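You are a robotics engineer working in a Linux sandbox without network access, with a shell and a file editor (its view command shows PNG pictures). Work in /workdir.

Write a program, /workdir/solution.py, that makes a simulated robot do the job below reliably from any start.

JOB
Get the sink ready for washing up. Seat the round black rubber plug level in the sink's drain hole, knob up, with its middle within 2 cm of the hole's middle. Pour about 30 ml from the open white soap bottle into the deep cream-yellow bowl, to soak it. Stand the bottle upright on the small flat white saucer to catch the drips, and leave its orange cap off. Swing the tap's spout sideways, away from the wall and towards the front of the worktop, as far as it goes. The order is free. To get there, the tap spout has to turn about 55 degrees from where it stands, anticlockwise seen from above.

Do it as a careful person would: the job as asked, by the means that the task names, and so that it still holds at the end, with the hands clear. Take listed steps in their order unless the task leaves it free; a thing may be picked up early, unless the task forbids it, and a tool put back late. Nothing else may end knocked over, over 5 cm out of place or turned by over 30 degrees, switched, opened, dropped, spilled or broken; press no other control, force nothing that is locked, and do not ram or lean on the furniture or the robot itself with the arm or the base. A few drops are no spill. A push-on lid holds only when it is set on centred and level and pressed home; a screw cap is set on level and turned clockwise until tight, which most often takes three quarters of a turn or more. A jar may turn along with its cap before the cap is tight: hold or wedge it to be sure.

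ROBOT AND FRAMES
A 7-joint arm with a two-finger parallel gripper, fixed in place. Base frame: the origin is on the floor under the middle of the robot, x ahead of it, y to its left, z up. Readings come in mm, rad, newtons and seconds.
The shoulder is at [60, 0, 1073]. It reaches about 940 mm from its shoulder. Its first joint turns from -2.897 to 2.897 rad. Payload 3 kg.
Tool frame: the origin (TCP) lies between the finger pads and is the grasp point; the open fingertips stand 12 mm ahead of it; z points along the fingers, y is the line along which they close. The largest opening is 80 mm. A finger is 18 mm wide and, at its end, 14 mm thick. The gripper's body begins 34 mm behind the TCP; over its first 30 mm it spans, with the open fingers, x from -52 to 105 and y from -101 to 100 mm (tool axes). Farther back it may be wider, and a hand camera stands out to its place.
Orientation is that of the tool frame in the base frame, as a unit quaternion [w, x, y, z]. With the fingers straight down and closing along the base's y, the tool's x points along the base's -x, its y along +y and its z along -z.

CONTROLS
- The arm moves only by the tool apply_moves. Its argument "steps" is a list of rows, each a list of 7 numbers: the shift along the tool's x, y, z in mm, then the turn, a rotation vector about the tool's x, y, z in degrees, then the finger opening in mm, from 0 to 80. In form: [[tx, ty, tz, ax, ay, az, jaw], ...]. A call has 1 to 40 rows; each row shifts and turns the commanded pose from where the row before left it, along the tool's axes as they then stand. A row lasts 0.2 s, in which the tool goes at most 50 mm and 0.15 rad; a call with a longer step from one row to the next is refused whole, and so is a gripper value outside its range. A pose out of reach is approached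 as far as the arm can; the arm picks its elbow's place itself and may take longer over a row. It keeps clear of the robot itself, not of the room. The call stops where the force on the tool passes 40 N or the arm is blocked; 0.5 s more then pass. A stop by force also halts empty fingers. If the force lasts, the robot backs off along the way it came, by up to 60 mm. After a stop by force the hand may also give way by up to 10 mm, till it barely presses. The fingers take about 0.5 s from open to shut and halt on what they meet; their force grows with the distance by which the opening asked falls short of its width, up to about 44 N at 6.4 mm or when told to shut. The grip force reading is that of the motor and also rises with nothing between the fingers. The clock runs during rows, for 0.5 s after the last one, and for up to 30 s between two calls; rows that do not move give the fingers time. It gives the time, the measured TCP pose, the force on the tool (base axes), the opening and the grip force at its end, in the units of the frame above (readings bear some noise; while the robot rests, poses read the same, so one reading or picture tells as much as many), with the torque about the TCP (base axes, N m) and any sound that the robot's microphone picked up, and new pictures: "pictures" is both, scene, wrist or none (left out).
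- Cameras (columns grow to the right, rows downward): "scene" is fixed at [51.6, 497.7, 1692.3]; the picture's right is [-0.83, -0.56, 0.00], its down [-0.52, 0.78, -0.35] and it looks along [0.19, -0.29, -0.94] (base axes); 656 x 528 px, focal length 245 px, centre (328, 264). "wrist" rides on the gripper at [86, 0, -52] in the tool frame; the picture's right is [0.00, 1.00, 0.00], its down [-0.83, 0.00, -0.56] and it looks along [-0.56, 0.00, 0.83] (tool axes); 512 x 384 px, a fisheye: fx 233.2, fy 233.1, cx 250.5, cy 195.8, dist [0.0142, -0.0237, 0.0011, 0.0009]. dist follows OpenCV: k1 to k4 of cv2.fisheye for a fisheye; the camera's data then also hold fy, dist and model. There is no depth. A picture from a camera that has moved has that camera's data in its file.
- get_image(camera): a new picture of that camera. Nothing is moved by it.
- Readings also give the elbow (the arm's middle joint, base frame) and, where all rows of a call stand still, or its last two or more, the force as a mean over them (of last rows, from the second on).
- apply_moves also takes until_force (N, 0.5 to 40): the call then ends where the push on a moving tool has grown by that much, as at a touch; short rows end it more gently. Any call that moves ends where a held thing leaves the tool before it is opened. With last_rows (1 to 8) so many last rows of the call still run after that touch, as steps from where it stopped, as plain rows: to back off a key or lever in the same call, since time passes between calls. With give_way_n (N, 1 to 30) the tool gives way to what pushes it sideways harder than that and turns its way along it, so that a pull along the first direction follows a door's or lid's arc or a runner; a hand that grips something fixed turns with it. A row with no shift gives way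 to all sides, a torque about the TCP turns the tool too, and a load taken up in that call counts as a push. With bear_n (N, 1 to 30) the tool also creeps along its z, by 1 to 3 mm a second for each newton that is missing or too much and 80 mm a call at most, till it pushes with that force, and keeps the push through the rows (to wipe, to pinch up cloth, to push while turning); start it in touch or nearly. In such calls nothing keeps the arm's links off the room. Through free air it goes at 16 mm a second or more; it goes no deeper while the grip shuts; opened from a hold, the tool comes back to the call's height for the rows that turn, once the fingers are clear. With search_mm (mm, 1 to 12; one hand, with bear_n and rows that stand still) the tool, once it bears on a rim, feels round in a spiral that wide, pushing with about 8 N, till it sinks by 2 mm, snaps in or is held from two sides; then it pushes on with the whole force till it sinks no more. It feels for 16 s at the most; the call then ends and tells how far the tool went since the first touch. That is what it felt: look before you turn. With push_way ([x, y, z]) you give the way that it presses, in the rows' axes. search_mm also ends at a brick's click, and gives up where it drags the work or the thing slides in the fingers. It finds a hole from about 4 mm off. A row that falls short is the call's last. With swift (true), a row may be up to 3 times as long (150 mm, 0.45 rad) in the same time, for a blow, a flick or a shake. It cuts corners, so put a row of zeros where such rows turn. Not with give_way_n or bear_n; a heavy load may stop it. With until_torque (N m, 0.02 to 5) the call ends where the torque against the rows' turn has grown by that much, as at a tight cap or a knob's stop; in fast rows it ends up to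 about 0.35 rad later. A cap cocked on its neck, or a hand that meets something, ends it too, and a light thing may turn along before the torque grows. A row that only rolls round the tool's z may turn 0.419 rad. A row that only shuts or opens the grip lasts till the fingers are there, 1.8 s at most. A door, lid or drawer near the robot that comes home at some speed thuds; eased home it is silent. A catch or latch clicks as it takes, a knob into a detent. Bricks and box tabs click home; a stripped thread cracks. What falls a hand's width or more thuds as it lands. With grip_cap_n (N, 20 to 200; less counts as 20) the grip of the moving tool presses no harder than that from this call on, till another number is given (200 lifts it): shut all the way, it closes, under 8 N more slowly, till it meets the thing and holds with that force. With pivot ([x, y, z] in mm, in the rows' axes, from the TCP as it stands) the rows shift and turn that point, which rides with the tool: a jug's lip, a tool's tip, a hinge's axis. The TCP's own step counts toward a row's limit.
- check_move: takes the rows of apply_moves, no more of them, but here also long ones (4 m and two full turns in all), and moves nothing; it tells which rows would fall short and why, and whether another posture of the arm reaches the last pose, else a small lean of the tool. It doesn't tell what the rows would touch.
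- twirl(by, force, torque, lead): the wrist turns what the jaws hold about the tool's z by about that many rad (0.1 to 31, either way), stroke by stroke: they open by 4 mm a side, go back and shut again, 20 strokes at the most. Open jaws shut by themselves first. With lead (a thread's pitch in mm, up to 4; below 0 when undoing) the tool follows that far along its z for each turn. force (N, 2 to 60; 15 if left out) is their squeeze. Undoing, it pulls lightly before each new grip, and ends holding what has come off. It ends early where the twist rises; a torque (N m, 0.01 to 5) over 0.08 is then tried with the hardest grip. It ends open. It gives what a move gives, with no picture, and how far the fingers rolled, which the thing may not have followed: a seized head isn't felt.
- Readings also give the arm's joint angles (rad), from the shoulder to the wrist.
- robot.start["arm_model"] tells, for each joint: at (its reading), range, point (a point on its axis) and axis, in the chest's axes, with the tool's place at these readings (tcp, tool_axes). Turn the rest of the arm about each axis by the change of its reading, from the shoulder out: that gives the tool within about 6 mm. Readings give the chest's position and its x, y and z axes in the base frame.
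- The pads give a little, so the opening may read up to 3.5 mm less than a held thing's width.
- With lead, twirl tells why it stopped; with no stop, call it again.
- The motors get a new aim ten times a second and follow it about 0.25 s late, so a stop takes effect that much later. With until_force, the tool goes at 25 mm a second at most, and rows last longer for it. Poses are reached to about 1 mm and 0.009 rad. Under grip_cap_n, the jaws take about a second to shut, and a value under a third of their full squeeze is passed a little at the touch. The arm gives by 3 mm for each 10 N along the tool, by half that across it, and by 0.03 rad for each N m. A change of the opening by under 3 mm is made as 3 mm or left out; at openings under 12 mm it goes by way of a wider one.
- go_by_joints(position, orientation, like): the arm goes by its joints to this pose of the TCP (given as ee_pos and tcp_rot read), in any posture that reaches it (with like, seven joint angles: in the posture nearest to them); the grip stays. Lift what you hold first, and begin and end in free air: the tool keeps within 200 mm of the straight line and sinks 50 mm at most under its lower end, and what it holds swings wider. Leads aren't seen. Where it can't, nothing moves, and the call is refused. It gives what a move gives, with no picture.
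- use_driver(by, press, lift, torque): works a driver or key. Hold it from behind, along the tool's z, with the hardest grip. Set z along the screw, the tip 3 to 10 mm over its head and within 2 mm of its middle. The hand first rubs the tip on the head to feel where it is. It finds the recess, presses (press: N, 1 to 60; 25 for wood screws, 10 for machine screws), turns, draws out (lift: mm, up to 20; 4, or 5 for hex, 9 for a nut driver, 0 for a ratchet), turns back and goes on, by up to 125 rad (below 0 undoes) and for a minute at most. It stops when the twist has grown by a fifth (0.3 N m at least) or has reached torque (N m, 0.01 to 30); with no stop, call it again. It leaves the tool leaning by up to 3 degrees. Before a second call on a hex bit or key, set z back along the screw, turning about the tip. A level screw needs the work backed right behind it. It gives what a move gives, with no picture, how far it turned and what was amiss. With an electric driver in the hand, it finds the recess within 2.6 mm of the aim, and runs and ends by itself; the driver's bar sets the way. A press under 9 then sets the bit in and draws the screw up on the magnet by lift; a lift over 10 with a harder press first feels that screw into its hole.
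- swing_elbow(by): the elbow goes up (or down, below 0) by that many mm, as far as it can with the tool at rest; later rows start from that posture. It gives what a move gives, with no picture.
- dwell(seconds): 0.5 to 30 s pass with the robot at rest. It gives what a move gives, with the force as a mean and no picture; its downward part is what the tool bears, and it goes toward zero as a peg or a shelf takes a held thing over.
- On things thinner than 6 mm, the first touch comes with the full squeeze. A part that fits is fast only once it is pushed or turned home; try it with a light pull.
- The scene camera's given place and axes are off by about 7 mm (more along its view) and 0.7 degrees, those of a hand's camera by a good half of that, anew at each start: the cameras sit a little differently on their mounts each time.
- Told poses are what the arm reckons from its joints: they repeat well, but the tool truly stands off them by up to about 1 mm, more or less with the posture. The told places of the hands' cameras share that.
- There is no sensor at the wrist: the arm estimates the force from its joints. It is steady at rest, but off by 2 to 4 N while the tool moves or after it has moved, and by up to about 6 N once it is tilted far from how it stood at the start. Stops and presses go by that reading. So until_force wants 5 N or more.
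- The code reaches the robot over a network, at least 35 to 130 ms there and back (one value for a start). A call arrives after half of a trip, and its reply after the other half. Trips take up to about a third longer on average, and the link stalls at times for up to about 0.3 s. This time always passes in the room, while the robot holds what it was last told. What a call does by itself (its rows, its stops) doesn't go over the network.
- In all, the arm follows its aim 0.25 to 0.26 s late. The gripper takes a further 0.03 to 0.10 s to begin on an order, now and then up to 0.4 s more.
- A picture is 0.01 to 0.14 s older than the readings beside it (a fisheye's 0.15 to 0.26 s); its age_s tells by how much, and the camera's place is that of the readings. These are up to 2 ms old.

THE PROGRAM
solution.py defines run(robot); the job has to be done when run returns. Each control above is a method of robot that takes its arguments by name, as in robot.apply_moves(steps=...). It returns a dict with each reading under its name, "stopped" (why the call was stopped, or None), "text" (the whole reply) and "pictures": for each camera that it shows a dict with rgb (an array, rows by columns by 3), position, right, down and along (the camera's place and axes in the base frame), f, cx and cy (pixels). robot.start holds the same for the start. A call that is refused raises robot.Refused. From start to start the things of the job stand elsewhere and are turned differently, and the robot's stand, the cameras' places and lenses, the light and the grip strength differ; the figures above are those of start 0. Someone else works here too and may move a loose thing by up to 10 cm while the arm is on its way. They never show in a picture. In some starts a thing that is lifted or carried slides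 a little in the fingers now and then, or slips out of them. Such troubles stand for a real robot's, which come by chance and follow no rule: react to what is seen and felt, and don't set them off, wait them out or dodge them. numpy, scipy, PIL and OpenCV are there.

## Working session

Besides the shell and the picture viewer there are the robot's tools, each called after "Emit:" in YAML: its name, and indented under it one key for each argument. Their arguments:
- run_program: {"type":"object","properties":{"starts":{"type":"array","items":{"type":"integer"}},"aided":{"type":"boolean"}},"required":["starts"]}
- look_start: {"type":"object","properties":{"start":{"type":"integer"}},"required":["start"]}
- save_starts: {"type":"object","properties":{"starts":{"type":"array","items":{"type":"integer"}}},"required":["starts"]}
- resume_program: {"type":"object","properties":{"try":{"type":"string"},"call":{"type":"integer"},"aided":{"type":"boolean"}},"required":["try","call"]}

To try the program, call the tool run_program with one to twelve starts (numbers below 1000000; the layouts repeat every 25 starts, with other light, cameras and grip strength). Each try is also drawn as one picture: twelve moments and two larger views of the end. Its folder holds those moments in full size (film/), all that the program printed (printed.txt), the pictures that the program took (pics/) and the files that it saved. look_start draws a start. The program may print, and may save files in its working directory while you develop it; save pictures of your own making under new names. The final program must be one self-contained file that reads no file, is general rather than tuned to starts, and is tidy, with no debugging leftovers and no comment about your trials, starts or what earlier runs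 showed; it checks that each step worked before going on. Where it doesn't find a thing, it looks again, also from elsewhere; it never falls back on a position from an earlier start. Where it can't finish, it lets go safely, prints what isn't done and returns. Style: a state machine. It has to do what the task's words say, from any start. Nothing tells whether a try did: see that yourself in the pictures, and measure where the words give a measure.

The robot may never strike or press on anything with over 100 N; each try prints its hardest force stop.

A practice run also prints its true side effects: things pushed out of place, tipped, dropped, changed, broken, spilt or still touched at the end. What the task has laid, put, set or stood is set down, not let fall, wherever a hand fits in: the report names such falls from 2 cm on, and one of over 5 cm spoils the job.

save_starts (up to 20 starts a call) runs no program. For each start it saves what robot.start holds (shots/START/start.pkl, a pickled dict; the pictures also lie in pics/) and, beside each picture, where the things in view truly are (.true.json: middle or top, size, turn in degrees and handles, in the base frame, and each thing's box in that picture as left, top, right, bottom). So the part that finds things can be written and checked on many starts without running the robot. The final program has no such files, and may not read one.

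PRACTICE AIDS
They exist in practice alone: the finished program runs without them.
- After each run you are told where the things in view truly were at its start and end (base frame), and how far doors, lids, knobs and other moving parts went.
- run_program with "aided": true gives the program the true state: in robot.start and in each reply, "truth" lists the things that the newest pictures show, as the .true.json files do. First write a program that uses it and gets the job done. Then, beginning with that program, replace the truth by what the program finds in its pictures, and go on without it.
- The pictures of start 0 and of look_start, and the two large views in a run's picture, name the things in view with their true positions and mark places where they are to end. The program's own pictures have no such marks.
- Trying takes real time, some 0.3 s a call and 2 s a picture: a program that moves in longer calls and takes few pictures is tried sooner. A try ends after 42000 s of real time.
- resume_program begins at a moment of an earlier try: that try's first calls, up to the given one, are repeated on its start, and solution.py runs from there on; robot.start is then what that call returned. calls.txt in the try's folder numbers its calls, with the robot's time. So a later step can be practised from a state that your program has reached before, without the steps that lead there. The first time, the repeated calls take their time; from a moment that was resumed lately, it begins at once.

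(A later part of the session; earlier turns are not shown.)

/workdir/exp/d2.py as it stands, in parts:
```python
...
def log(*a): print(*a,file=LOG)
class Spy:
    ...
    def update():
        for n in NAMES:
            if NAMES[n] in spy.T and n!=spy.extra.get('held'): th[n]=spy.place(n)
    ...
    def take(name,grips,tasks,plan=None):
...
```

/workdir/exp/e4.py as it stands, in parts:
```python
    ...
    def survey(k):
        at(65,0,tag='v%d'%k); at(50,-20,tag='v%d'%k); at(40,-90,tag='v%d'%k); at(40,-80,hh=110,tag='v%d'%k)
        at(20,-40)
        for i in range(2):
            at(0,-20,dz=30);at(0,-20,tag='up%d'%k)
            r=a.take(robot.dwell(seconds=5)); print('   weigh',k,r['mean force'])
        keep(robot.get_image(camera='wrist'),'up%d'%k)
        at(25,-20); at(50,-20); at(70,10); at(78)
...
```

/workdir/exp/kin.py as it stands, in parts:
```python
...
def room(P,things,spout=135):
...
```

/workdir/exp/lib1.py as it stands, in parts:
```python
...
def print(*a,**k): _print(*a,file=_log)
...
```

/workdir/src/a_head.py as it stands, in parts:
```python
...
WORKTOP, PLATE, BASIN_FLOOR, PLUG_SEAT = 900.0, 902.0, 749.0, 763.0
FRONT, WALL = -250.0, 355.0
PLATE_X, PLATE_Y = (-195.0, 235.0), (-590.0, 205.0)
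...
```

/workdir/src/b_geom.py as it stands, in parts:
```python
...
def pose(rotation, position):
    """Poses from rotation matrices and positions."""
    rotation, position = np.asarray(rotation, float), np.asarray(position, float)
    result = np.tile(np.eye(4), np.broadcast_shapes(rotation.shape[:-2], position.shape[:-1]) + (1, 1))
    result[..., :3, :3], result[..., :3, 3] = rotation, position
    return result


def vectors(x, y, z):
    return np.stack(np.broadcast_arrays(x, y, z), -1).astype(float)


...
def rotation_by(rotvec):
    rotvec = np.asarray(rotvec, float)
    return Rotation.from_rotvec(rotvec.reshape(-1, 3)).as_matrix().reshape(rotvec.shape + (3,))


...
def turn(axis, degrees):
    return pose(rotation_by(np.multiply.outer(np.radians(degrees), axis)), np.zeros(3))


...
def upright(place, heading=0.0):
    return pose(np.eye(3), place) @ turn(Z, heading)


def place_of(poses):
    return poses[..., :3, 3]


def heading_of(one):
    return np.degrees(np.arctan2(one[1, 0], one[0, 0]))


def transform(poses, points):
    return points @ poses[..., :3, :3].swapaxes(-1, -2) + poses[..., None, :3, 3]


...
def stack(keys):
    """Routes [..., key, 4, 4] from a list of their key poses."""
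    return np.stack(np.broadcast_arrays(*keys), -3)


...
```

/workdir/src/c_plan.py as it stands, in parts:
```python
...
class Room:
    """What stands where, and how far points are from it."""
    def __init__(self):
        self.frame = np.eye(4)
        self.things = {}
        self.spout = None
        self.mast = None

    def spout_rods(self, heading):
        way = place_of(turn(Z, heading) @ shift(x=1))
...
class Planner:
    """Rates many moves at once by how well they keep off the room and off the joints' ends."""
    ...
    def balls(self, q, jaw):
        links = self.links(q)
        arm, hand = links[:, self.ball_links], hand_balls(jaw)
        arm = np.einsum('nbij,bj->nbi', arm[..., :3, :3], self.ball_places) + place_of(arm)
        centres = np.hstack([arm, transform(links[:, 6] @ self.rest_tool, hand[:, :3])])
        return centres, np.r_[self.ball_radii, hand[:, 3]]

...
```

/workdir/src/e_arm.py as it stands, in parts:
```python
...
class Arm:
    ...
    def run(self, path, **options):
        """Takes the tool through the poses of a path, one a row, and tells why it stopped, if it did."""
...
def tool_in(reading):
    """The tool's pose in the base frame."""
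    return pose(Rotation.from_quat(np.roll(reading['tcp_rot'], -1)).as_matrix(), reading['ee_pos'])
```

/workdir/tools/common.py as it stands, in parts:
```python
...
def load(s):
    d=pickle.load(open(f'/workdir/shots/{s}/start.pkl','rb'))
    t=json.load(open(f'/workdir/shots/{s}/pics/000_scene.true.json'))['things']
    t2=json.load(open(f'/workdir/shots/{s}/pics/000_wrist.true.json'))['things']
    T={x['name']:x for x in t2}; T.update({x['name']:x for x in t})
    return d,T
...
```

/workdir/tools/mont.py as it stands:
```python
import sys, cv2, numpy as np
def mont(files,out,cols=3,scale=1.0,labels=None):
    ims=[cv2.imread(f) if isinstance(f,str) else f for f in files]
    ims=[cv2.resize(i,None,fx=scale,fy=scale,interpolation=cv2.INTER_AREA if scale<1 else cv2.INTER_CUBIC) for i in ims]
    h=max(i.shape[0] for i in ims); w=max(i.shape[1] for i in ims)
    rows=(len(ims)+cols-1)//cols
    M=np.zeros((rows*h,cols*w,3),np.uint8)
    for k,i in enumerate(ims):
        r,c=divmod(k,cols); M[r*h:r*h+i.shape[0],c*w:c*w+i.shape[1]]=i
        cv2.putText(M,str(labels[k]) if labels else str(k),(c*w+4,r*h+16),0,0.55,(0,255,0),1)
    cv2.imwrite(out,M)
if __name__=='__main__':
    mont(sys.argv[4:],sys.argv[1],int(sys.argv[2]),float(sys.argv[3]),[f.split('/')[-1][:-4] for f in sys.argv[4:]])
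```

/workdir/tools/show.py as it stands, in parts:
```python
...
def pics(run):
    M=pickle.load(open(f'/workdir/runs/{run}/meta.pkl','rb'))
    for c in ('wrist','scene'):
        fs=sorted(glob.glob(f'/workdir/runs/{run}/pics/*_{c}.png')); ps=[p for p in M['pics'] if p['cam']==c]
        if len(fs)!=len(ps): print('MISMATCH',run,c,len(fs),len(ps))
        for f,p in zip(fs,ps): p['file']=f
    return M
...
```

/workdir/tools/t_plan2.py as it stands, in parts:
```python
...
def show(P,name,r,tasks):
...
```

View /workdir/view/a.png

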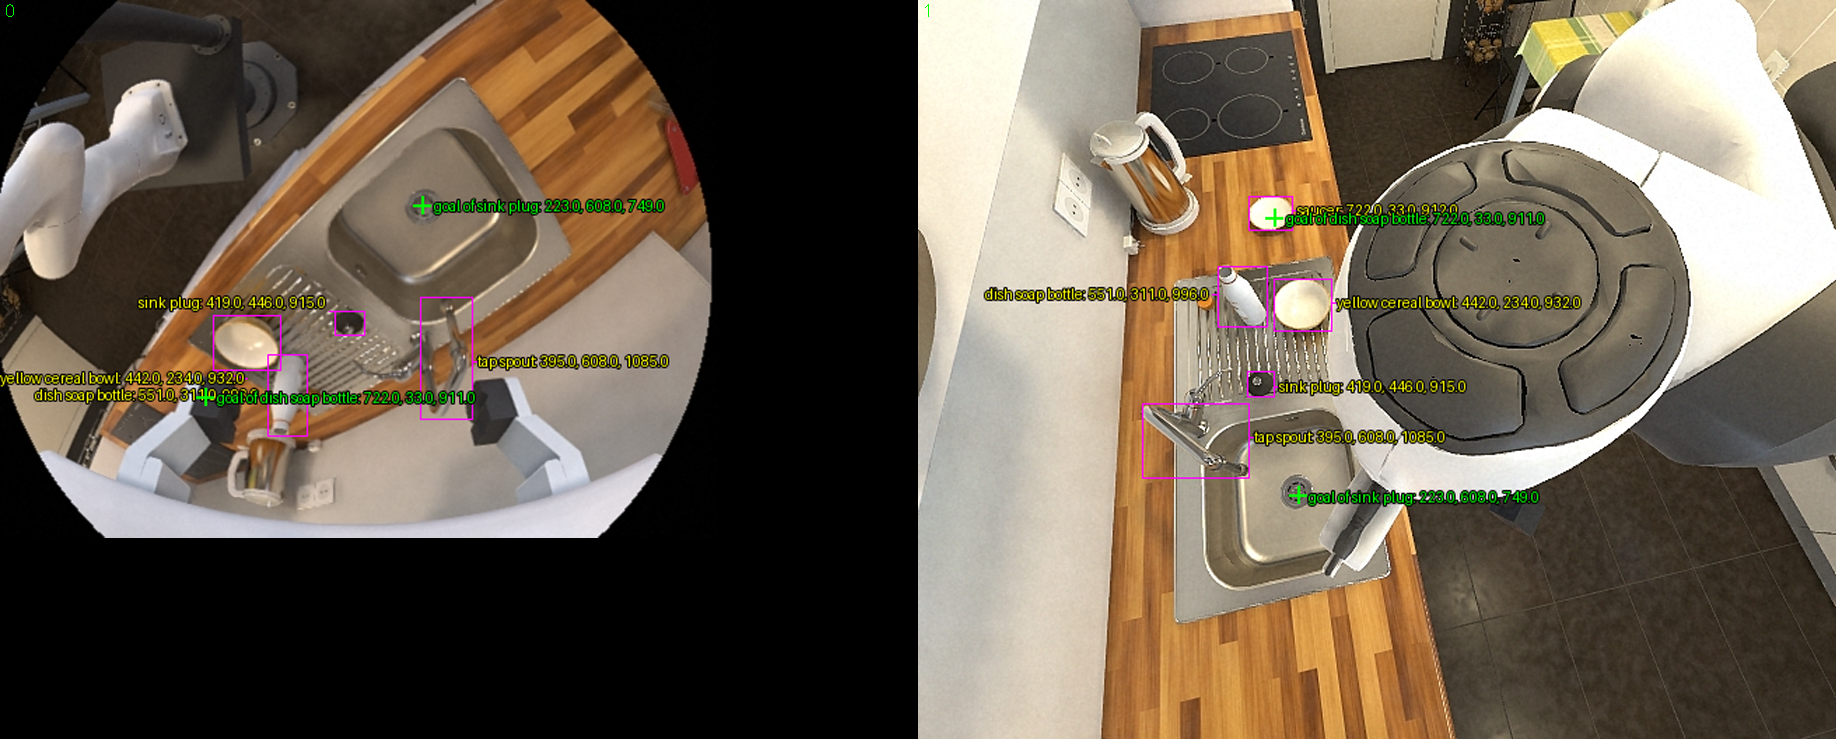

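```bash
cd /workdir && cat > src/d_see.py <<'EOF'
# ---------------------------------------------------------------------------------------------- pictures

class View:
    """One picture. Its layers are logarithms, so that a step in them doesn't depend on the exposure."""

    def __init__(self, picture, room, tool, balls):
        self.room, self.lens, self.tool = room, picture, tool
        self.name = 'wrist' if picture.get('model') == 'fisheye' else 'scene'
        axes = np.transpose([picture['right'], picture['down'], picture['along']])
        self.told = pose(Rotation.from_matrix(axes).as_matrix(), picture['position'])
        colour = np.log(cv2.GaussianBlur(picture['rgb'].astype(np.float32), (0, 0), 0.7) + 12)
        self.layers = {'light': colour.mean(2), 'warm': colour[..., 0] - colour[..., 2], 'red': colour[..., 0]}
        self.clear = self.unblocked(*balls)
        self.rises = {}

    @property
    def camera(self):
        return inv(self.room.frame) @ self.told @ self.room.mounts[self.name]

    def unblocked(self, centres, radii):
        """The part of the picture that lies within the lens's circle and that the balls don't hide."""
        rows, columns = self.layers['light'].shape
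        u, v = np.meshgrid(np.arange(1.5, columns, 4) - self.lens['cx'], np.arange(1.5, rows, 4) - self.lens['cy'])
        out = np.hypot(u, v) / self.lens['f'] + 1e-9
        angle = out if self.name == 'wrist' else np.arctan(out)
        rays = vectors(u, v, out * self.lens['f'] / np.tan(angle))
        centres = transform(inv(self.camera), centres)
        edge = np.sqrt(np.maximum((centres ** 2).sum(1) - radii ** 2, 1))
        clear = (rays / norm(rays, axis=-1, keepdims=True) @ centres.T < edge).all(-1) & (angle < 1.07)
        return cv2.resize(clear.astype(np.float32), (columns, rows))

    def project(self, points, camera=None):
        x, y, z = np.moveaxis(transform(inv(self.camera if camera is None else camera), points), -1, 0)
        if self.name == 'wrist':
            out = np.hypot(x, y) + 1e-9
            angle = np.minimum(np.arctan2(out, z), 1.5)
            scale = angle * np.polyval([*self.lens['dist'][::-1], 1], angle ** 2) / out
        else:
            scale = 1 / np.maximum(z, 1e-3)
        return np.stack([self.lens['cx'] + self.lens['f'] * scale * x,
                         self.lens['cy'] + self.lens.get('fy', self.lens['f']) * scale * y], -1)

    def sees(self, pixels):
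        return sample(self.clear, pixels) > 0.9

    def rise(self, layer):
        """The direction in which a layer rises, of length 1 at a clear edge and 0 where it is even."""
        if layer not in self.rises:
            slope = np.dstack(np.gradient(cv2.GaussianBlur(self.layers[layer], (0, 0), 0.8))[::-1])
            self.rises[layer] = slope / np.hypot(norm(slope, axis=2, keepdims=True), 0.03)
        return self.rises[layer]

    def agreement(self, edges):
        """For edges (layer, points): the sum of how well the layer rises to their right, and the share in view."""
        total, seen = [], []
        for layer, points in edges:
            pixels = self.project(points)
            seen.append(self.sees(pixels))
            total.append((sample(self.rise(layer), pixels) * right_of(pixels)).sum(-1) * seen[-1])
        return np.concatenate(total, -1).mean(-1), np.concatenate(seen, -1).mean(-1)

    def snap(self, layer, pixels, reach):
        """The steepest rise within reach of each pixel of an edge: its place, direction and weight."""
        across, offsets = right_of(pixels), np.arange(-reach - 1, reach + 1.1, 0.25)
        line = pixels[:, None] + offsets[:, None] * across[:, None]
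        levels = sample(self.layers[layer], line)
        slope = np.maximum(levels[:, 8:] - levels[:, :-8], 0) * np.exp(-(offsets[4:-4] / reach) ** 2 / 2)
        peak = slope.max(1)
        near = np.abs(offsets[4:-4] - offsets[4:-4][slope.argmax(1), None]) < 2
        shares = np.maximum(slope - 0.6 * peak[:, None], 0) * near + 1e-9
        offset = shares @ offsets[4:-4] / shares.sum(1)
        return pixels + offset[:, None] * across, across, self.sees(line).all(1) * peak / (peak + 0.06)


def sample(image, pixels):
    flat = np.clip(pixels, -9, 9999).reshape(-1, 2).astype(np.float32)
    block = np.pad(flat, ((0, -len(flat) % 1024), (0, 0))).reshape(-1, 1024, 2)
    values = cv2.remap(image, block, None, cv2.INTER_LINEAR)
    return values.reshape((-1,) + image.shape[2:])[:len(flat)].reshape(pixels.shape[:-1] + image.shape[2:])


def right_of(pixels):
    """Unit vectors to the right of a curve in a picture."""
    along = np.gradient(pixels, axis=-2)
    return along[..., ::-1] * (-1, 1) / (norm(along, axis=-1, keepdims=True) + 1e-9)


def fit_edges(curves, spreads, reaches):
    """The parameters, near 0 within their spreads, that lay curves (view, layer, pixels) on edges in their pictures."""
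    best = np.zeros(len(spreads))
    for reach in reaches:
        targets, across, weights = map(np.concatenate, zip(*[view.snap(layer, pixels, reach)
                                                             for view, layer, pixels in curves(best)]))

        def misses(values):
            off = ((np.concatenate([pixels for _, _, pixels in curves(values)]) - targets) * across).sum(1)
            return np.r_[weights * np.sign(off) * np.sqrt(np.log1p((off * 4 / reach) ** 2)) * reach / 4, values / spreads]

        best = least_squares(misses, best, x_scale=spreads, max_nfev=12).x
    return best


def nudge(values):
    """A small change of pose, from three shifts and three turns in degrees."""
    return pose(rotation_by(np.radians(values[3:])), values[:3])


# ---------------------------------------------------------------------------------------------- finding the sink

def sink_guess(views):
    """The sink's frame, in the views' present one, where a steel plate in a wooden worktop fits best; and how well."""
    cell, half = 12.0, 160
    x, y = np.meshgrid(*[np.arange(-half, half + 1) * cell] * 2)
    wood = np.zeros(x.shape, np.float32)
    for view in views:
        pixels = view.project(vectors(x, y, WORKTOP))
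        near = norm(vectors(x, y, WORKTOP) - place_of(view.camera), axis=-1) < 2.6 * (view.camera[2, 3] - WORKTOP)
        warm, light = (sample(view.layers[layer], pixels) for layer in ('warm', 'light'))
        wood += np.tanh(np.minimum(6 * (warm - 0.65), 4 * (light - 4.0))) * view.sees(pixels) * near
    wood, best = np.clip(wood, -1, 1), (-np.inf, None)
    x, y = x[60:-60, 60:-60], y[60:-60, 60:-60]
    for heading in np.arange(-180, 180, 2.0):
        out, along, _ = np.moveaxis(transform(turn(Z, -heading), vectors(x, y, 0)), -1, 0)
        plate = np.maximum(np.abs(out - np.mean(PLATE_X)) - np.ptp(PLATE_X) / 2,
                           np.abs(along - np.mean(PLATE_Y)) - np.ptp(PLATE_Y) / 2)
        pattern = np.where((plate > 0) & (out > FRONT) & (out < WALL), 1.0, -0.35) * (np.abs(plate - 30) < 130)
        fit = cv2.matchTemplate(wood, (pattern / np.abs(pattern).sum()).astype(np.float32), cv2.TM_CCORR)
        places = vectors(*np.meshgrid(*[np.arange(-60, 61) * cell] * 2), 0)
        fit[transform(turn(Z, -heading), places)[..., 0] < -FRONT] = -1
        if fit.max() > best[0]:
            best = fit.max(), upright(places.reshape(-1, 3)[fit.argmax()], heading)
    return best[1], best[0]


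def plate_edges():
    corners = vectors(np.take(PLATE_X, [0, 1, 1, 0, 0]), np.take(PLATE_Y, [0, 0, 1, 1, 0]), WORKTOP + 1)
    return [('warm', a + np.linspace(0.06, 0.94, int(norm(b - a) / 12))[:, None] * (b - a))
            for a, b in zip(corners, corners[1:])]


def settle_sink(room, views, reaches):
    """Corrects the sink's frame and the cameras' mounts by the edges of the plate, and tells how well they fit."""
    edges, frame = plate_edges(), room.frame

    def adopt(values):
        room.frame = frame @ upright((*values[:2], 0), values[2])
        room.mounts = {'wrist': nudge(values[3:9]), 'scene': nudge(values[9:])}

    def curves(values):
        adopt(values)
        return [(view, layer, view.project(points)) for view in views for layer, points in edges]

    adopt(fit_edges(curves, np.r_[30, 30, 3, [1] * 3, [0.1] * 3, [2] * 3, [0.2] * 3], reaches))
    total, seen = np.sum([view.agreement(edges) for view in views], 0)
    return total / (seen + 0.05)
EOF
python - <<'EOF'
s=open('/workdir/src/c_plan.py').read()
s=s.replace("        self.mast = None\n","        self.mast = None\n        self.mounts = {'wrist': np.eye(4), 'scene': np.eye(4)}\n")
open('/workdir/src/c_plan.py','w').write(s)
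EOF
cat > tools/data.py <<'EOF'
import sys,pickle,glob,re,time; sys.path.insert(0,'/workdir/tools')
from mont import mont; import show, common
for f in ('a_head','b_geom','c_plan','d_see','e_arm'): exec(compile(open(f'/workdir/src/{f}.py').read(),f,'exec'))
np.set_printoptions(precision=1,suppress=True,linewidth=200)
NAMES={'bottle':'dish soap bottle','bowl':'yellow cereal bowl','saucer':'saucer','plug':'sink plug','cap':'lid'}
def true_frame(T): k=T['kitchen sink bowl']; return upright([*k['top'][:2],0],k['yaw']+180)
def true_place(T,name,frame): x=T[NAMES[name]]; return transform(inv(frame),np.array([[*x['centre'][:2],x['foot_top_z'][0]]]))[0]
class Run:
    def __init__(s,run):
        s.run=run; s.room=Room()
        if isinstance(run,int):
            d,T=common.load(run); s.start=d; s.pics=[dict(p,cam=c,tag='start',tool=tool_in(d),q=d['joint angles'],width=d['grip_width'],T=T) for c,p in d['pictures'].items()]
        elif run.startswith('008'):
            D=pickle.load(open(f'/workdir/runs/{run}/pics.pkl','rb')); s.start=common.load(int(run[9:]))[0]
            s.pics=[dict(p,tool=tool_in(dict(ee_pos=p['ee'],tcp_rot=p['rot'])),width=80) for p in D['pics']]
            T={}
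            for p in s.pics: T.update(p['T'] if isinstance(p['T'],dict) else {x['name']:x for x in p['T']}); p['T']=dict(T)
        else:
            M=show.pics(run); s.start=M['start']; s.pics=[p for p in M['pics'] if 'file' in p]
        s.frame=true_frame(s.pics[-1]['T']); s.planner=Planner(s.start,s.room)
        s.room.mast=pose(np.eye(3),[p for p in s.pics if p['cam']=='scene'][0]['position'])
    def view(s,p):
        if 'rgb' not in p: p['rgb']=cv2.imread(p['file'])[...,::-1].copy()
        tool=inv(s.room.frame)@p['tool']
        if p['cam']=='wrist': b=sight_balls(p['width']); balls=(transform(tool,b[:,:3]),b[:,3])
        else: c,r=s.planner.balls(np.array([p['q']]),p['width']); balls=(c[0],r+12)
        v=View(p,s.room,p['tool'],balls); v.p=p; return v
    def views(s,rx): return [s.view(p) for p in s.pics if re.search(rx,p['tag']+' '+p['cam'])]
def draw(v,edges=(),scale=1,mask=True,crop=None):
    im=v.lens['rgb'][...,::-1].copy()
    if mask: im=(im*(0.45+0.55*v.clear[...,None])).astype('u1')
    im=cv2.resize(im,None,fx=scale,fy=scale,interpolation=cv2.INTER_CUBIC); allp=[]
    for layer,pts in edges:
        for u in v.project(pts).reshape(-1,2):
            u=(u+.5)*scale-.5
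            if np.abs(u).max()<9000: cv2.circle(im,(int(round(u[0])),int(round(u[1]))),1 if scale>1 else 0,{'warm':(255,0,0),'light':(0,255,0),'red':(0,0,255)}[layer],-1); allp.append(u)
    if crop:
        c=(np.min(allp,0)+np.max(allp,0))/2; im=cv2.getRectSubPix(im,(crop,crop),(float(round(c[0])),float(round(c[1]))))
    return im
R8=[f'008_start{s}' for s in (0,3,5,7,9,10,13,15,17,18,19,21)]
R13=['010_start8']+[f'013_start{s}' for s in (4,6,11,13,20)]
EOF
cat >> src/d_see.py <<'EOF'


def sight_balls(jaw):
    """Balls in the tool's frame that cover what the hand hides from its own camera."""
    palm = [(2, y, -53, 22) for y in np.linspace(-85, 85, 18)]
    fingers = [(0, side * (jaw / 2 + out), z, r) for side in (-1, 1)
               for out, z, r in ((6, 4, 13), (8, -8, 14), (16, -20, 15), (20, -32, 17), (8, -34, 14))]
    return np.array(palm + fingers, float)
EOF
cat > tools/t_sink.py <<'EOF'
exec(open('/workdir/tools/data.py').read())
for s in map(int,sys.argv[1:]):
    R=Run(s); t=time.time(); V=R.views('start'); f,sc=sink_guess(V); R.room.frame=f; e=inv(R.frame)@f; t=time.time()-t
    q=settle_sink(R.room,V,(10,6,3)); e2=inv(R.frame)@R.room.frame
    print(s,'%.2f'%sc,place_of(e)[:2],'%.1f'%heading_of(e),'->','%.2f'%q,place_of(e2)[:2],'%.2f'%heading_of(e2),'%.1fs'%t)
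EOF
python tools/t_sink.py $(seq 0 39)
```

```text
0 0.77 [-2.1  7.8] -1.0 -> 0.86 [-5.4 -0.2] -0.15 0.8s
1 0.79 [-19.1   7.8] 1.0 -> 0.88 [-16.5  -2.5] 0.35 0.7s
2 0.86 [-9.9  0. ] 1.0 -> 0.89 [-8.  -2.6] 0.27 0.8s
3 0.84 [-14.  -2.] 0.0 -> 0.86 [-13.2  -4.3] -0.01 0.7s
4 0.80 [-2.8 -9.9] -1.0 -> 0.82 [-7.1 -6.2] -0.04 0.6s
5 0.60 [-19.8 -22.6] 1.0 -> 0.87 [-13.7  -1.8] -0.18 0.6s
6 0.77 [-12.   0.] 0.0 -> 0.84 [-8.4 -2.6] -0.11 0.6s
7 0.79 [0.  5.7] -1.0 -> 0.86 [-7.4 -7.4] 0.08 0.6s
8 0.79 [-9.2 -3.5] 1.0 -> 0.90 [-13.6   2.3] 0.15 0.6s
9 0.81 [-14. -12.] 0.0 -> 0.88 [-15.4  -3.6] -0.06 0.6s
10 0.76 [-2.8  9.9] -1.0 -> 0.87 [-6.3 -2.3] -0.37 0.7s
11 0.76 [-17.7 -10.6] 1.0 -> 0.87 [-17.2  -0.7] 0.17 0.7s
12 0.71 [ -2.1 -10.6] -1.0 -> 0.87 [-12.7  -6.1] 0.03 0.7s
13 0.57 [ -9.9 -18.4] -1.0 -> 0.89 [-8.3 -4. ] -0.19 0.7s
14 0.75 [-2.1  6.4] -1.0 -> 0.90 [-8.7  3.8] -0.02 0.7s
15 0.75 [-1.4  4.2] -1.0 -> 0.87 [-11.3   2. ] -0.17 0.7s
16 0.71 [-2.  0.] 0.0 -> 0.89 [-10.9  -5.7] 0.28 0.7s
17 0.90 [ 0. -4.] 0.0 -> 0.90 [-6.3 -1.4] -0.01 0.7s
18 0.76 [-2.1  7.8] -1.0 -> 0.89 [-14.    1.3] 0.26 0.7s
19 0.64 [  5.7 -48.1] -1.0 -> 0.63 [ -4.9 -33.6] -0.04 0.6s
20 0.77 [-9.2 -0.7] -1.0 -> 0.88 [-11.3  -3. ] -0.16 0.7s
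21 0.71 [-19.1  -9.2] -1.0 -> 0.83 [-17.2  -7.2] 0.14 0.7s
22 0.75 [-2.1 -9.2] -1.0 -> 0.78 [-12.9  -8.8] 0.17 0.7s
23 0.76 [-10.6  -2.1] -1.0 -> 0.88 [-14.4  -0.8] -0.08 0.7s
24 0.81 [-10.6  -0.7] -1.0 -> 0.87 [-12.5  -2.1] -0.13 0.6s
25 0.74 [-10.6  -0.7] -1.0 -> 0.90 [-11.1  -1.9] 0.17 0.6s
26 0.70 [-2.1 -9.2] 1.0 -> 0.88 [-3.7 -6.2] 0.04 0.7s
27 0.83 [-18.4  -8.5] -1.0 -> 0.86 [-13.2  -4.1] -0.07 0.7s
28 0.79 [-14. -14.] 0.0 -> 0.84 [ -8.8 -10.1] -0.05 0.7s
29 0.64 [-11.3  -1.4] 1.0 -> 0.82 [-15.9   5.3] 0.43 0.7s
30 0.57 [-19.8 -22.6] 1.0 -> 0.84 [-13.   -3.9] 0.12 0.7s
31 0.74 [  0. -24.] 0.0 -> 0.87 [-8.4 -7.3] -0.36 0.7s
32 0.80 [0.  5.7] -1.0 -> 0.91 [-5.3 -8.4] -0.11 0.7s
33 0.79 [-8.5 -4.2] -1.0 -> 0.87 [-12.6   4.7] -0.12 0.7s
34 0.83 [-14. -12.] 0.0 -> 0.89 [-16.1  -6.4] 0.07 0.7s
35 0.80 [5.7 1.4] -1.0 -> 0.88 [-5.9 -2.2] -0.14 0.7s
36 0.79 [-9.2 -2.1] -1.0 -> 0.88 [-15.   -1.8] -0.14 0.7s
37 0.76 [-10.6 -19.1] 1.0 -> 0.87 [-12.3  -6.8] 0.01 0.7s
38 0.78 [-1.4 -9.9] -1.0 -> 0.91 [-9.6  4.5] -0.16 0.7s
39 0.77 [-2.1  6.4] -1.0 -> 0.90 [-14.    2.6] 0.22 0.7s
```

```bash
cd /workdir && cat > tools/t_plate.py <<'EOF'
exec(open('/workdir/tools/data.py').read())
out=[]
for run in R8+R13:
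    R=Run(run); room=R.room; room.frame=R.frame; V=R.views('^(start|S.|top|survey.|final.) wrist')
    def edges(v):
        global PLATE_X,PLATE_Y
        PLATE_X=(-205+v[0],225+v[1]); PLATE_Y=(-592+v[2],203+v[3]); 
        c=vectors(np.take(PLATE_X,[0,1,1,0,0]),np.take(PLATE_Y,[0,0,1,1,0]),901+v[10])
        return [('warm',a+np.linspace(.06,.94,n)[:,None]*(b-a)) for a,b,n in zip(c,c[1:],(36,66,36,66))]
    def curves(v):
        room.mounts['wrist']=nudge(v[4:10]); return [(w,l,w.project(p)) for w in V for l,p in edges(v)]
    b=fit_edges(curves,np.r_[[20]*4,[1]*3,[.1]*3,5],(10,6,3,2)); curves(b)
    t,s=np.sum([w.agreement(edges(b)) for w in V],0)
    print(run,len(V),np.r_[PLATE_X,PLATE_Y,901+b[10]],b[4:7],(b[7:10]*100).round(),'%.2f'%(t/s)); out.append(np.r_[PLATE_X,PLATE_Y,901+b[10],b[4:10]])
print(np.mean(out,0).round(2),np.std(out,0).round(2))
mont([draw(w,edges(b),2) for w in V[:4]],'view/a.png',2,0.9)
EOF
python tools/t_plate.py
```

```text
008_start0 5 [-202.2  228.2 -592.2  205.7  903.4] [-0.6 -1.9 -0.2] [ -3. -11. -36.] 0.89
008_start3 5 [-202.5  231.3 -592.8  204.9  899.5] [1.  2.2 0.2] [-16.  14.  -7.] 0.84
008_start5 5 [-201.5  227.6 -593.3  203.3  903. ] [-1.1  1.8  1.2] [-47.  21.  12.] 0.88
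008_start7 5 [-202.2  228.4 -591.7  204.7  898.7] [ 1.6 -1.  -1.2] [26. 31.  6.] 0.83
008_start9 5 [-205.4  232.2 -597.2  206.3  906.3] [-3.3  2.1  1.9] [-37.  -2.  -9.] 0.89
008_start10 5 [-201.4  228.5 -591.   205.   900.2] [ 3.9 -0.4 -1.6] [  6.  31. -52.] 0.90
008_start13 5 [-202.4  230.4 -592.5  207.5  898.7] [ 2.   0.4 -0.3] [-4.  4. -2.] 0.89
008_start15 5 [-204.1  228.8 -594.2  205.2  903.2] [-1.3  2.2  1.3] [-24.   8.   4.] 0.89
008_start17 5 [-201.2  227.6 -591.7  203.4  905.3] [-0.1 -0.3 -0.5] [  3.  -5. -10.] 0.90
008_start18 5 [-203.2  230.3 -593.   207.9  905.5] [0.6 0.5 1.1] [-9.  0. -9.] 0.89
008_start19 5 [-203.1  230.2 -593.1  206.3  897.7] [ 2.   0.5 -0.7] [18.  1. -3.] 0.83
008_start21 5 [-203.3  228.5 -592.4  206.5  901.5] [ 4.3  1.  -0.3] [-10.  20.  44.] 0.84
010_start8 6 [-202.9  230.3 -592.3  208.6  900.9] [1.9 1.3 0.2] [4. 8. 2.] 0.91
013_start4 6 [-200.9  230.7 -594.   205.1  897.3] [ 1.4  0.7 -0.1] [-12.  10.  -1.] 0.85
013_start6 6 [-201.4  232.  -591.5  207.3  899.4] [ 2.  -0.1 -0.4] [ 28.   1. -33.] 0.87
013_start11 6 [-202.7  230.4 -593.2  206.3  896.3] [2.4 3.6 0.4] [-26.  48. -14.] 0.88
013_start13 4 [-201.7  231.7 -593.   207.8  898.2] [ 2.3  1.1 -0.3] [ 0.  3. -1.] 0.90
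013_start20 4 [-202.6  231.6 -593.3  206.8  900.5] [0.4 0.9 0.2] [  6.  20. -15.] 0.89
[-202.5  229.9 -592.9  206.   900.9    1.1    0.8    0.1   -0.1    0.1   -0.1] [1.1 1.5 1.3 1.5 2.9 1.8 1.3 0.9 0.2 0.1 0.2]
```

View /workdir/view/a.png

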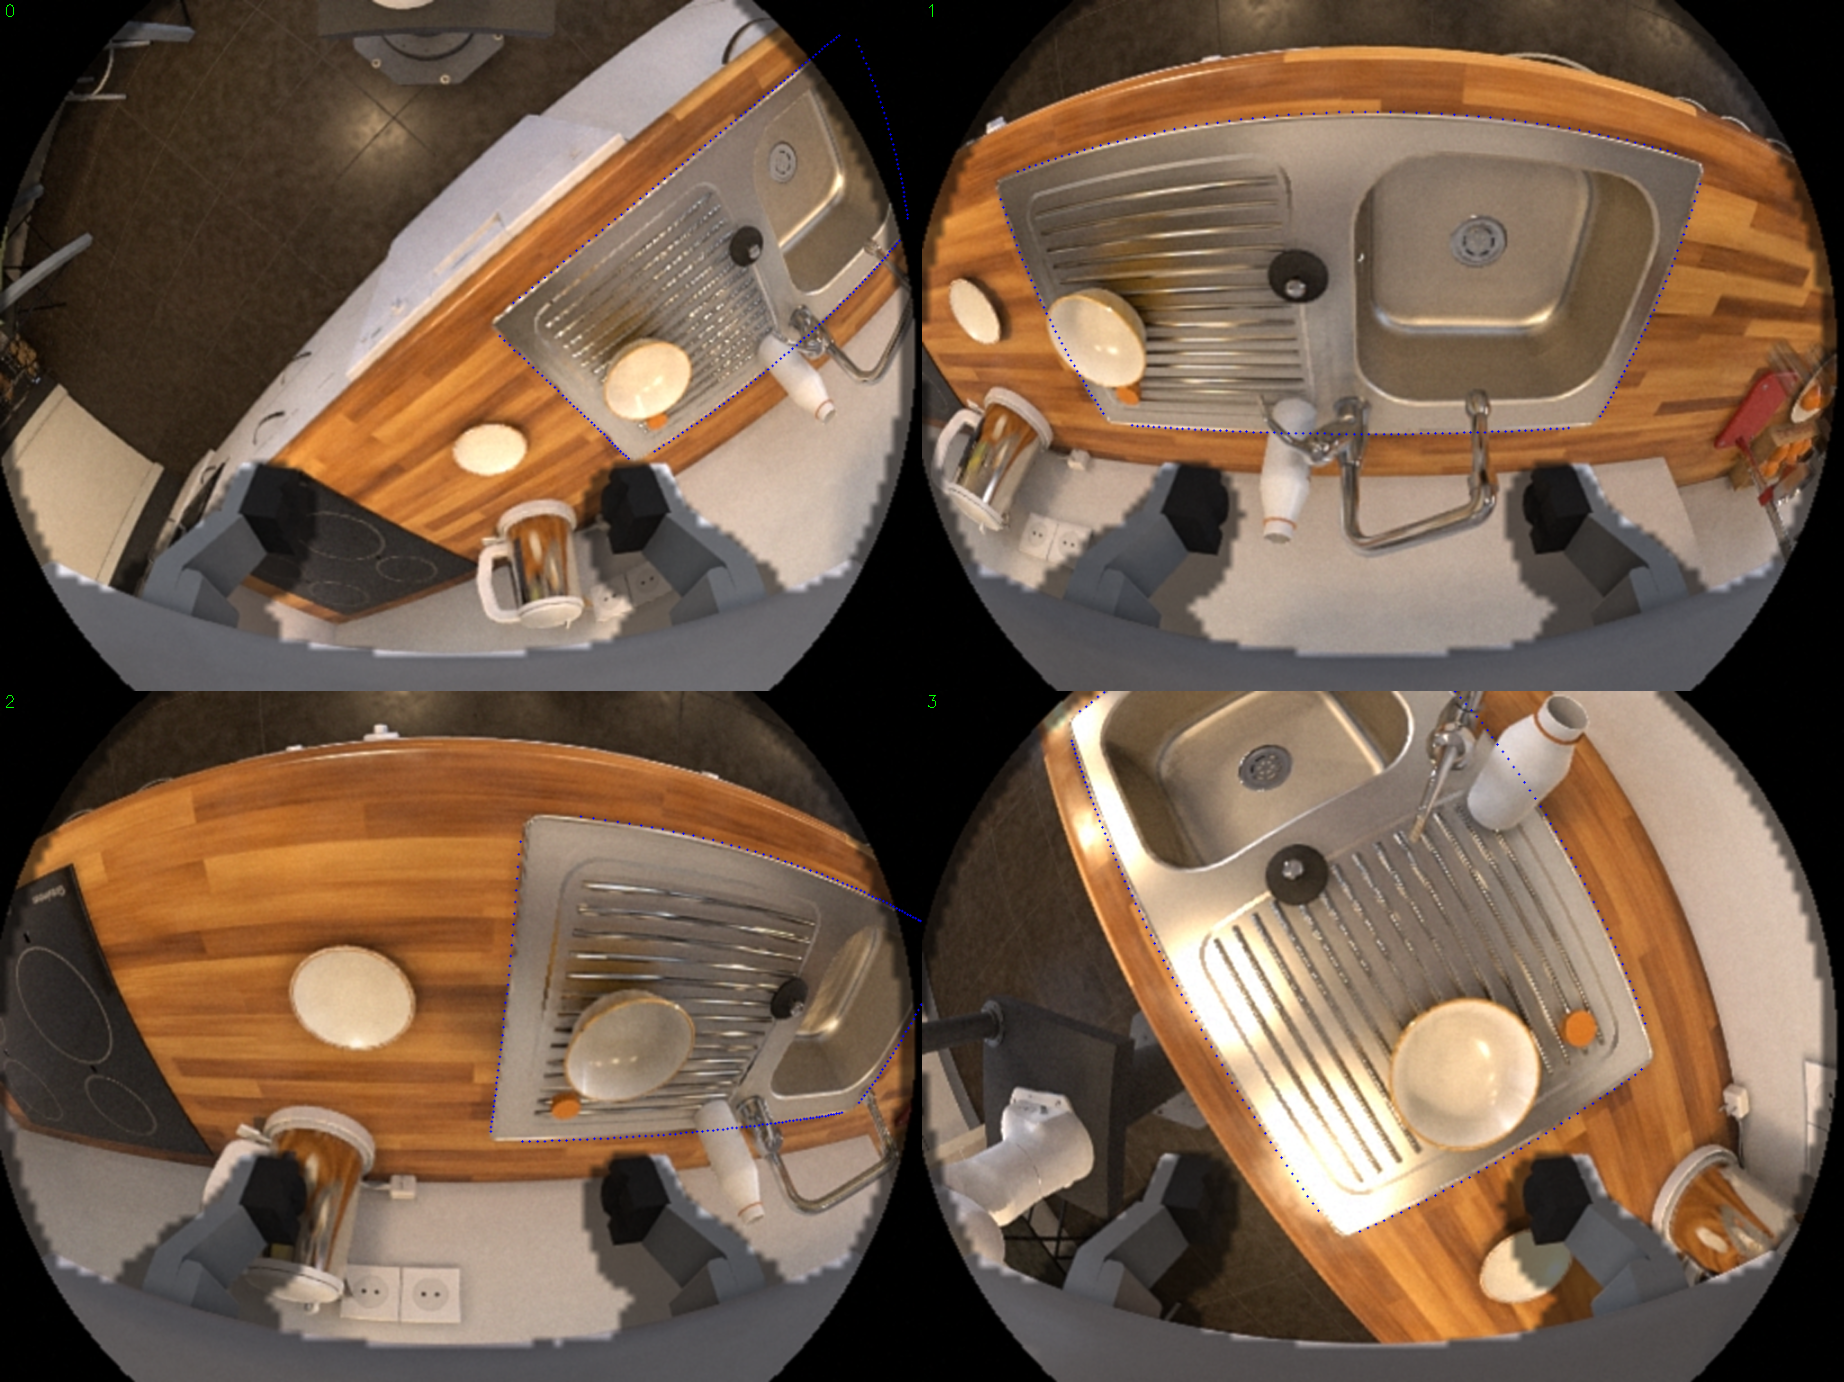

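```bash
cd /workdir && cat > tools/t_plate.py <<'EOF'
exec(open('/workdir/tools/data.py').read())
out=[]; FS=float(sys.argv[1])
for run in R8+R13:
    R=Run(run); room=R.room; room.frame=R.frame; V=R.views('^(start|S.|top|survey.|final.) wrist'); f0=V[0].lens['f'],V[0].lens['fy']
    def edges(v):
        global PLATE_X,PLATE_Y
        PLATE_X=(-202.5+v[0],230+v[1]); PLATE_Y=(-593+v[2],206+v[3]); 
        c=vectors(np.take(PLATE_X,[0,1,1,0,0]),np.take(PLATE_Y,[0,0,1,1,0]),901.5)
        return [('warm',a+np.linspace(.06,.94,n)[:,None]*(b-a)) for a,b,n in zip(c,c[1:],(36,66,36,66))]
    def curves(v):
        for w in V: w.lens['f'],w.lens['fy']=np.array(f0)*(1+v[10]/100)
        room.mounts['wrist']=nudge(v[4:10]); return [(w,l,w.project(p)) for w in V for l,p in edges(v)]
    b=fit_edges(curves,np.r_[[20]*4,[4]*3,[.4]*3,FS],(8,4,2,2)); C=curves(b)
    res=np.concatenate([(((lambda t:((px-t[0])*t[1]).sum(1)[t[2]>.6])(w.snap(l,px,2)))) for w,l,px in C])
    print(run,len(V),np.r_[PLATE_X,PLATE_Y],b[4:7],(b[7:10]*100).round(),'%.2f'%b[10],'res %.2f'%(1.48*np.median(abs(res)))); out.append(np.r_[PLATE_X,PLATE_Y,b[4:11]])
np.set_printoptions(precision=2); print(np.mean(out,0),np.std(out,0))
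EOF
python tools/t_plate.py 0.001 | tail -19; python tools/t_plate.py 1 | tail -8
```

```text
008_start0 5 [-202.4  228.6 -591.8  205.4] [ 0.4 -4.2  0.9] [-19. -21. -44.] 0.00 res 0.19
008_start3 5 [-201.9  230.8 -593.2  204.7] [ 0.8  4.  -0.4] [-11.  17.  -8.] 0.00 res 0.32
008_start5 5 [-201.4  228.1 -593.1  204.6] [-2.2 -0.6  2.1] [-69.  35.  15.] 0.00 res 0.19
008_start7 5 [-202.6  228.6 -592.   205. ] [ 0.7  1.3 -3.9] [37. 40.  8.] 0.00 res 0.25
008_start9 5 [-203.3  231.9 -595.3  206.8] [-4.7 -0.4  9.4] [-43.  27. -10.] 0.00 res 0.23
008_start10 5 [-201.6  228.5 -591.5  205. ] [ 4.8  0.8 -2.9] [ 11.  27. -66.] 0.00 res 0.22
008_start13 5 [-201.6  229.6 -592.3  205.8] [ 3.8  2.4 -1.4] [ -1. -12.  -6.] 0.00 res 0.20
008_start15 5 [-203.   228.9 -593.4  205.1] [-1.6  2.2  4.2] [-20.  20.   3.] 0.00 res 0.20
008_start17 5 [-200.9  228.9 -591.2  204.7] [ 0.5 -2.1  2.3] [ -1.  -3. -13.] 0.00 res 0.27
008_start18 5 [-201.5  231.3 -592.2  208.3] [ 2.2 -1.   5.7] [-13.  -3. -16.] 0.00 res 0.22
008_start19 5 [-203.2  228.9 -593.7  204.1] [ 3.1  3.4 -3.2] [ 31. -15.  -5.] -0.00 res 0.23
008_start21 5 [-202.   229.2 -591.9  206.3] [6.1 1.4 0.6] [-10.  10.  52.] 0.00 res 0.19
010_start8 6 [-202.   229.7 -591.9  208.1] [3.3 3.1 0.8] [18.  1. -0.] 0.00 res 0.29
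013_start4 6 [-201.4  229.8 -594.1  204.5] [ 1.7  1.9 -3.5] [-19.   7.  -3.] -0.00 res 0.22
013_start6 6 [-201.2  229.7 -591.2  206.9] [ 3.   3.5 -1.5] [ 61.  -5. -39.] 0.00 res 0.25
013_start11 6 [-202.6  228.7 -593.2  205.6] [ 2.3  7.2 -2.8] [-16.  50. -14.] -0.00 res 0.21
013_start13 4 [-200.9  229.8 -592.6  205.9] [ 4.6  3.7 -0.9] [ 10. -17.  -6.] 0.00 res 0.20
013_start20 4 [-201.7  230.9 -593.   207.3] [-0.4  4.3  1.1] [ 38.  37. -16.] 0.00 res 0.25
[-201.96  229.55 -592.63  205.78    1.57    1.73    0.36   -0.01    0.11   -0.09    0.  ] [0.72 1.03 1.05 1.22 2.64 2.61 3.39 0.3  0.21 0.24 0.  ]
008_start21 5 [-202.3  229.2 -592.2  206.1] [ 5.5  1.4 -1.5] [-10.  13.  54.] 0.32 res 0.18
010_start8 6 [-202.3  229.9 -592.   208.2] [ 2.8  3.1 -0.8] [17.  4.  1.] 0.20 res 0.29
013_start4 6 [-201.2  229.7 -594.   204.4] [ 2.   2.  -2.5] [-18.   4.  -3.] -0.13 res 0.21
013_start6 6 [-201.5  229.9 -591.4  206.9] [ 2.6  3.4 -3.1] [ 59.  -2. -39.] 0.20 res 0.25
013_start11 6 [-202.5  228.7 -593.2  205.6] [ 2.4  7.2 -2.5] [-16.  50. -14.] -0.03 res 0.21
013_start13 4 [-201.   229.8 -592.7  205.9] [ 4.4  3.7 -1.6] [ 10. -16.  -6.] 0.09 res 0.20
013_start20 4 [-202.1  230.9 -593.2  207.1] [-1.4  4.3 -2. ] [ 36.  43. -15.] 0.48 res 0.24
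[-202.12  229.57 -592.71  205.62    1.24    1.74   -1.19   -0.01    0.13   -0.09    0.25] [0.7  1.04 0.97 1.28 2.7  2.58 3.06 0.3  0.21 0.24 0.19]
```

```bash
cd /workdir && sed -i 's/^PLATE_X, PLATE_Y = .*/PLATE_X, PLATE_Y = (-202.0, 229.5), (-592.6, 205.8)/' src/a_head.py && sed -i 's/np.r_\[30, 30, 3, \[1\] \* 3, \[0.1\] \* 3, \[2\] \* 3, \[0.2\] \* 3\]/np.r_[30, 30, 3, [4] * 3, [0.4] * 3, [6] * 3, [0.6] * 3]/; s/np.take(PLATE_Y, \[0, 0, 1, 1, 0\]), WORKTOP + 1)/np.take(PLATE_Y, [0, 0, 1, 1, 0]), PLATE - 0.5)/' src/d_see.py && cat >> tools/data.py <<'EOF'
import os
def calibrated(run):
    R=Run(run); c=f'/workdir/view/cal_{run}.pkl'
    if os.path.exists(c): R.room.frame,R.room.mounts=pickle.load(open(c,'rb')); return R
    R.room.frame=R.frame; V=R.views('^(start|S.|top|survey.) ')
    q=settle_sink(R.room,V,(8,4,2,2)); e=inv(R.frame)@R.room.frame; print(run,'%.2f'%q,place_of(e)[:2],'%.2f'%heading_of(e),place_of(R.room.mounts['wrist']),place_of(R.room.mounts['scene']))
    pickle.dump((R.room.frame,R.room.mounts),open(c,'wb')); return R
EOF
python - <<'EOF'
exec(open('/workdir/tools/data.py').read())
for run in R8+R13: calibrated(run)
ims=[]
for run in R13:
    R=calibrated(run)
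    for v in R.views('bottle near[012] wrist')[-3:]:
        p=true_place(v.p['T'],'bottle',R.room.frame); u=v.project((p+100*Z)[None])[0]
        ims.append(cv2.resize(cv2.getRectSubPix(v.lens['rgb'][...,::-1].copy(),(150,300),(float(u[0]),float(u[1]))),None,fx=1.4,fy=1.4,interpolation=cv2.INTER_CUBIC))
mont(ims,'view/a.png',9,1)
EOF
```

```text
008_start0 0.89 [-1.   0.4] 0.05 [-0.  -4.1  0.3] [ 2.2  5.9 -3.4]
008_start3 0.87 [ 0.1 -0.6] 0.08 [0.8 4.9 0.2] [ 7.  -0.9  3.6]
008_start5 0.88 [-0.6 -0.6] -0.04 [-2.6 -1.6  0.4] [ 5.  -3.4 13.1]
008_start7 0.85 [-1.1  0.4] 0.09 [ 0.6  1.5 -4.3] [10.2 -2.6 20.6]
008_start9 0.88 [ 0.  -1.9] 0.03 [-3.9 -0.1 12.2] [-4.   2.4  7. ]
008_start10 0.89 [-0.8  0.8] 0.04 [ 4.3  0.1 -4.3] [ 4.3 -0.6  2.1]
008_start13 0.89 [0.1 0.2] 0.01 [ 3.7  2.3 -1.7] [ 0.9  2.7 -6.7]
008_start15 0.89 [-0.8 -0.7] 0.03 [-1.5  2.4  4.5] [ 0.8 -1.6 -5.4]
008_start17 0.90 [-1.7  0.7] 0.37 [-0.5 -1.7  0.7] [ 1.   1.6 -2.5]
008_start18 0.89 [1.1 0.6] -0.02 [ 2.6 -1.   6.8] [-1.9  4.  19.2]
008_start19 0.85 [-0.6 -1.2] -0.02 [ 3.1  3.6 -2.7] [ 5.5  1.9 -6.3]
008_start21 0.85 [-0.9  0.5] 0.08 [5.7 1.1 0.2] [  2.6 -15.   17.4]
010_start8 0.91 [-0.8  0.8] 0.11 [3.6 2.5 0.8] [-1.2 -2.6  4.6]
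013_start4 0.83 [ 0.7 -1.5] -0.02 [ 2.2  1.6 -3.7] [ -0.1   3.8 -12.3]
013_start6 0.86 [-0.3  1.4] 0.13 [ 2.5  3.5 -2.1] [ 2.3 -1.4 -8.1]
013_start11 0.88 [-0.2 -0.7] -0.08 [ 2.5  7.2 -2.8] [-8.5  1.   7.4]
013_start13 0.90 [ 0.9 -0.1] -0.05 [ 4.2  3.3 -1.5] [ 0.7  2.7 -6.4]
013_start20 0.90 [1.5 0. ] -0.14 [0.3 4.2 2.1] [-5.1  2.3  5.7]
```

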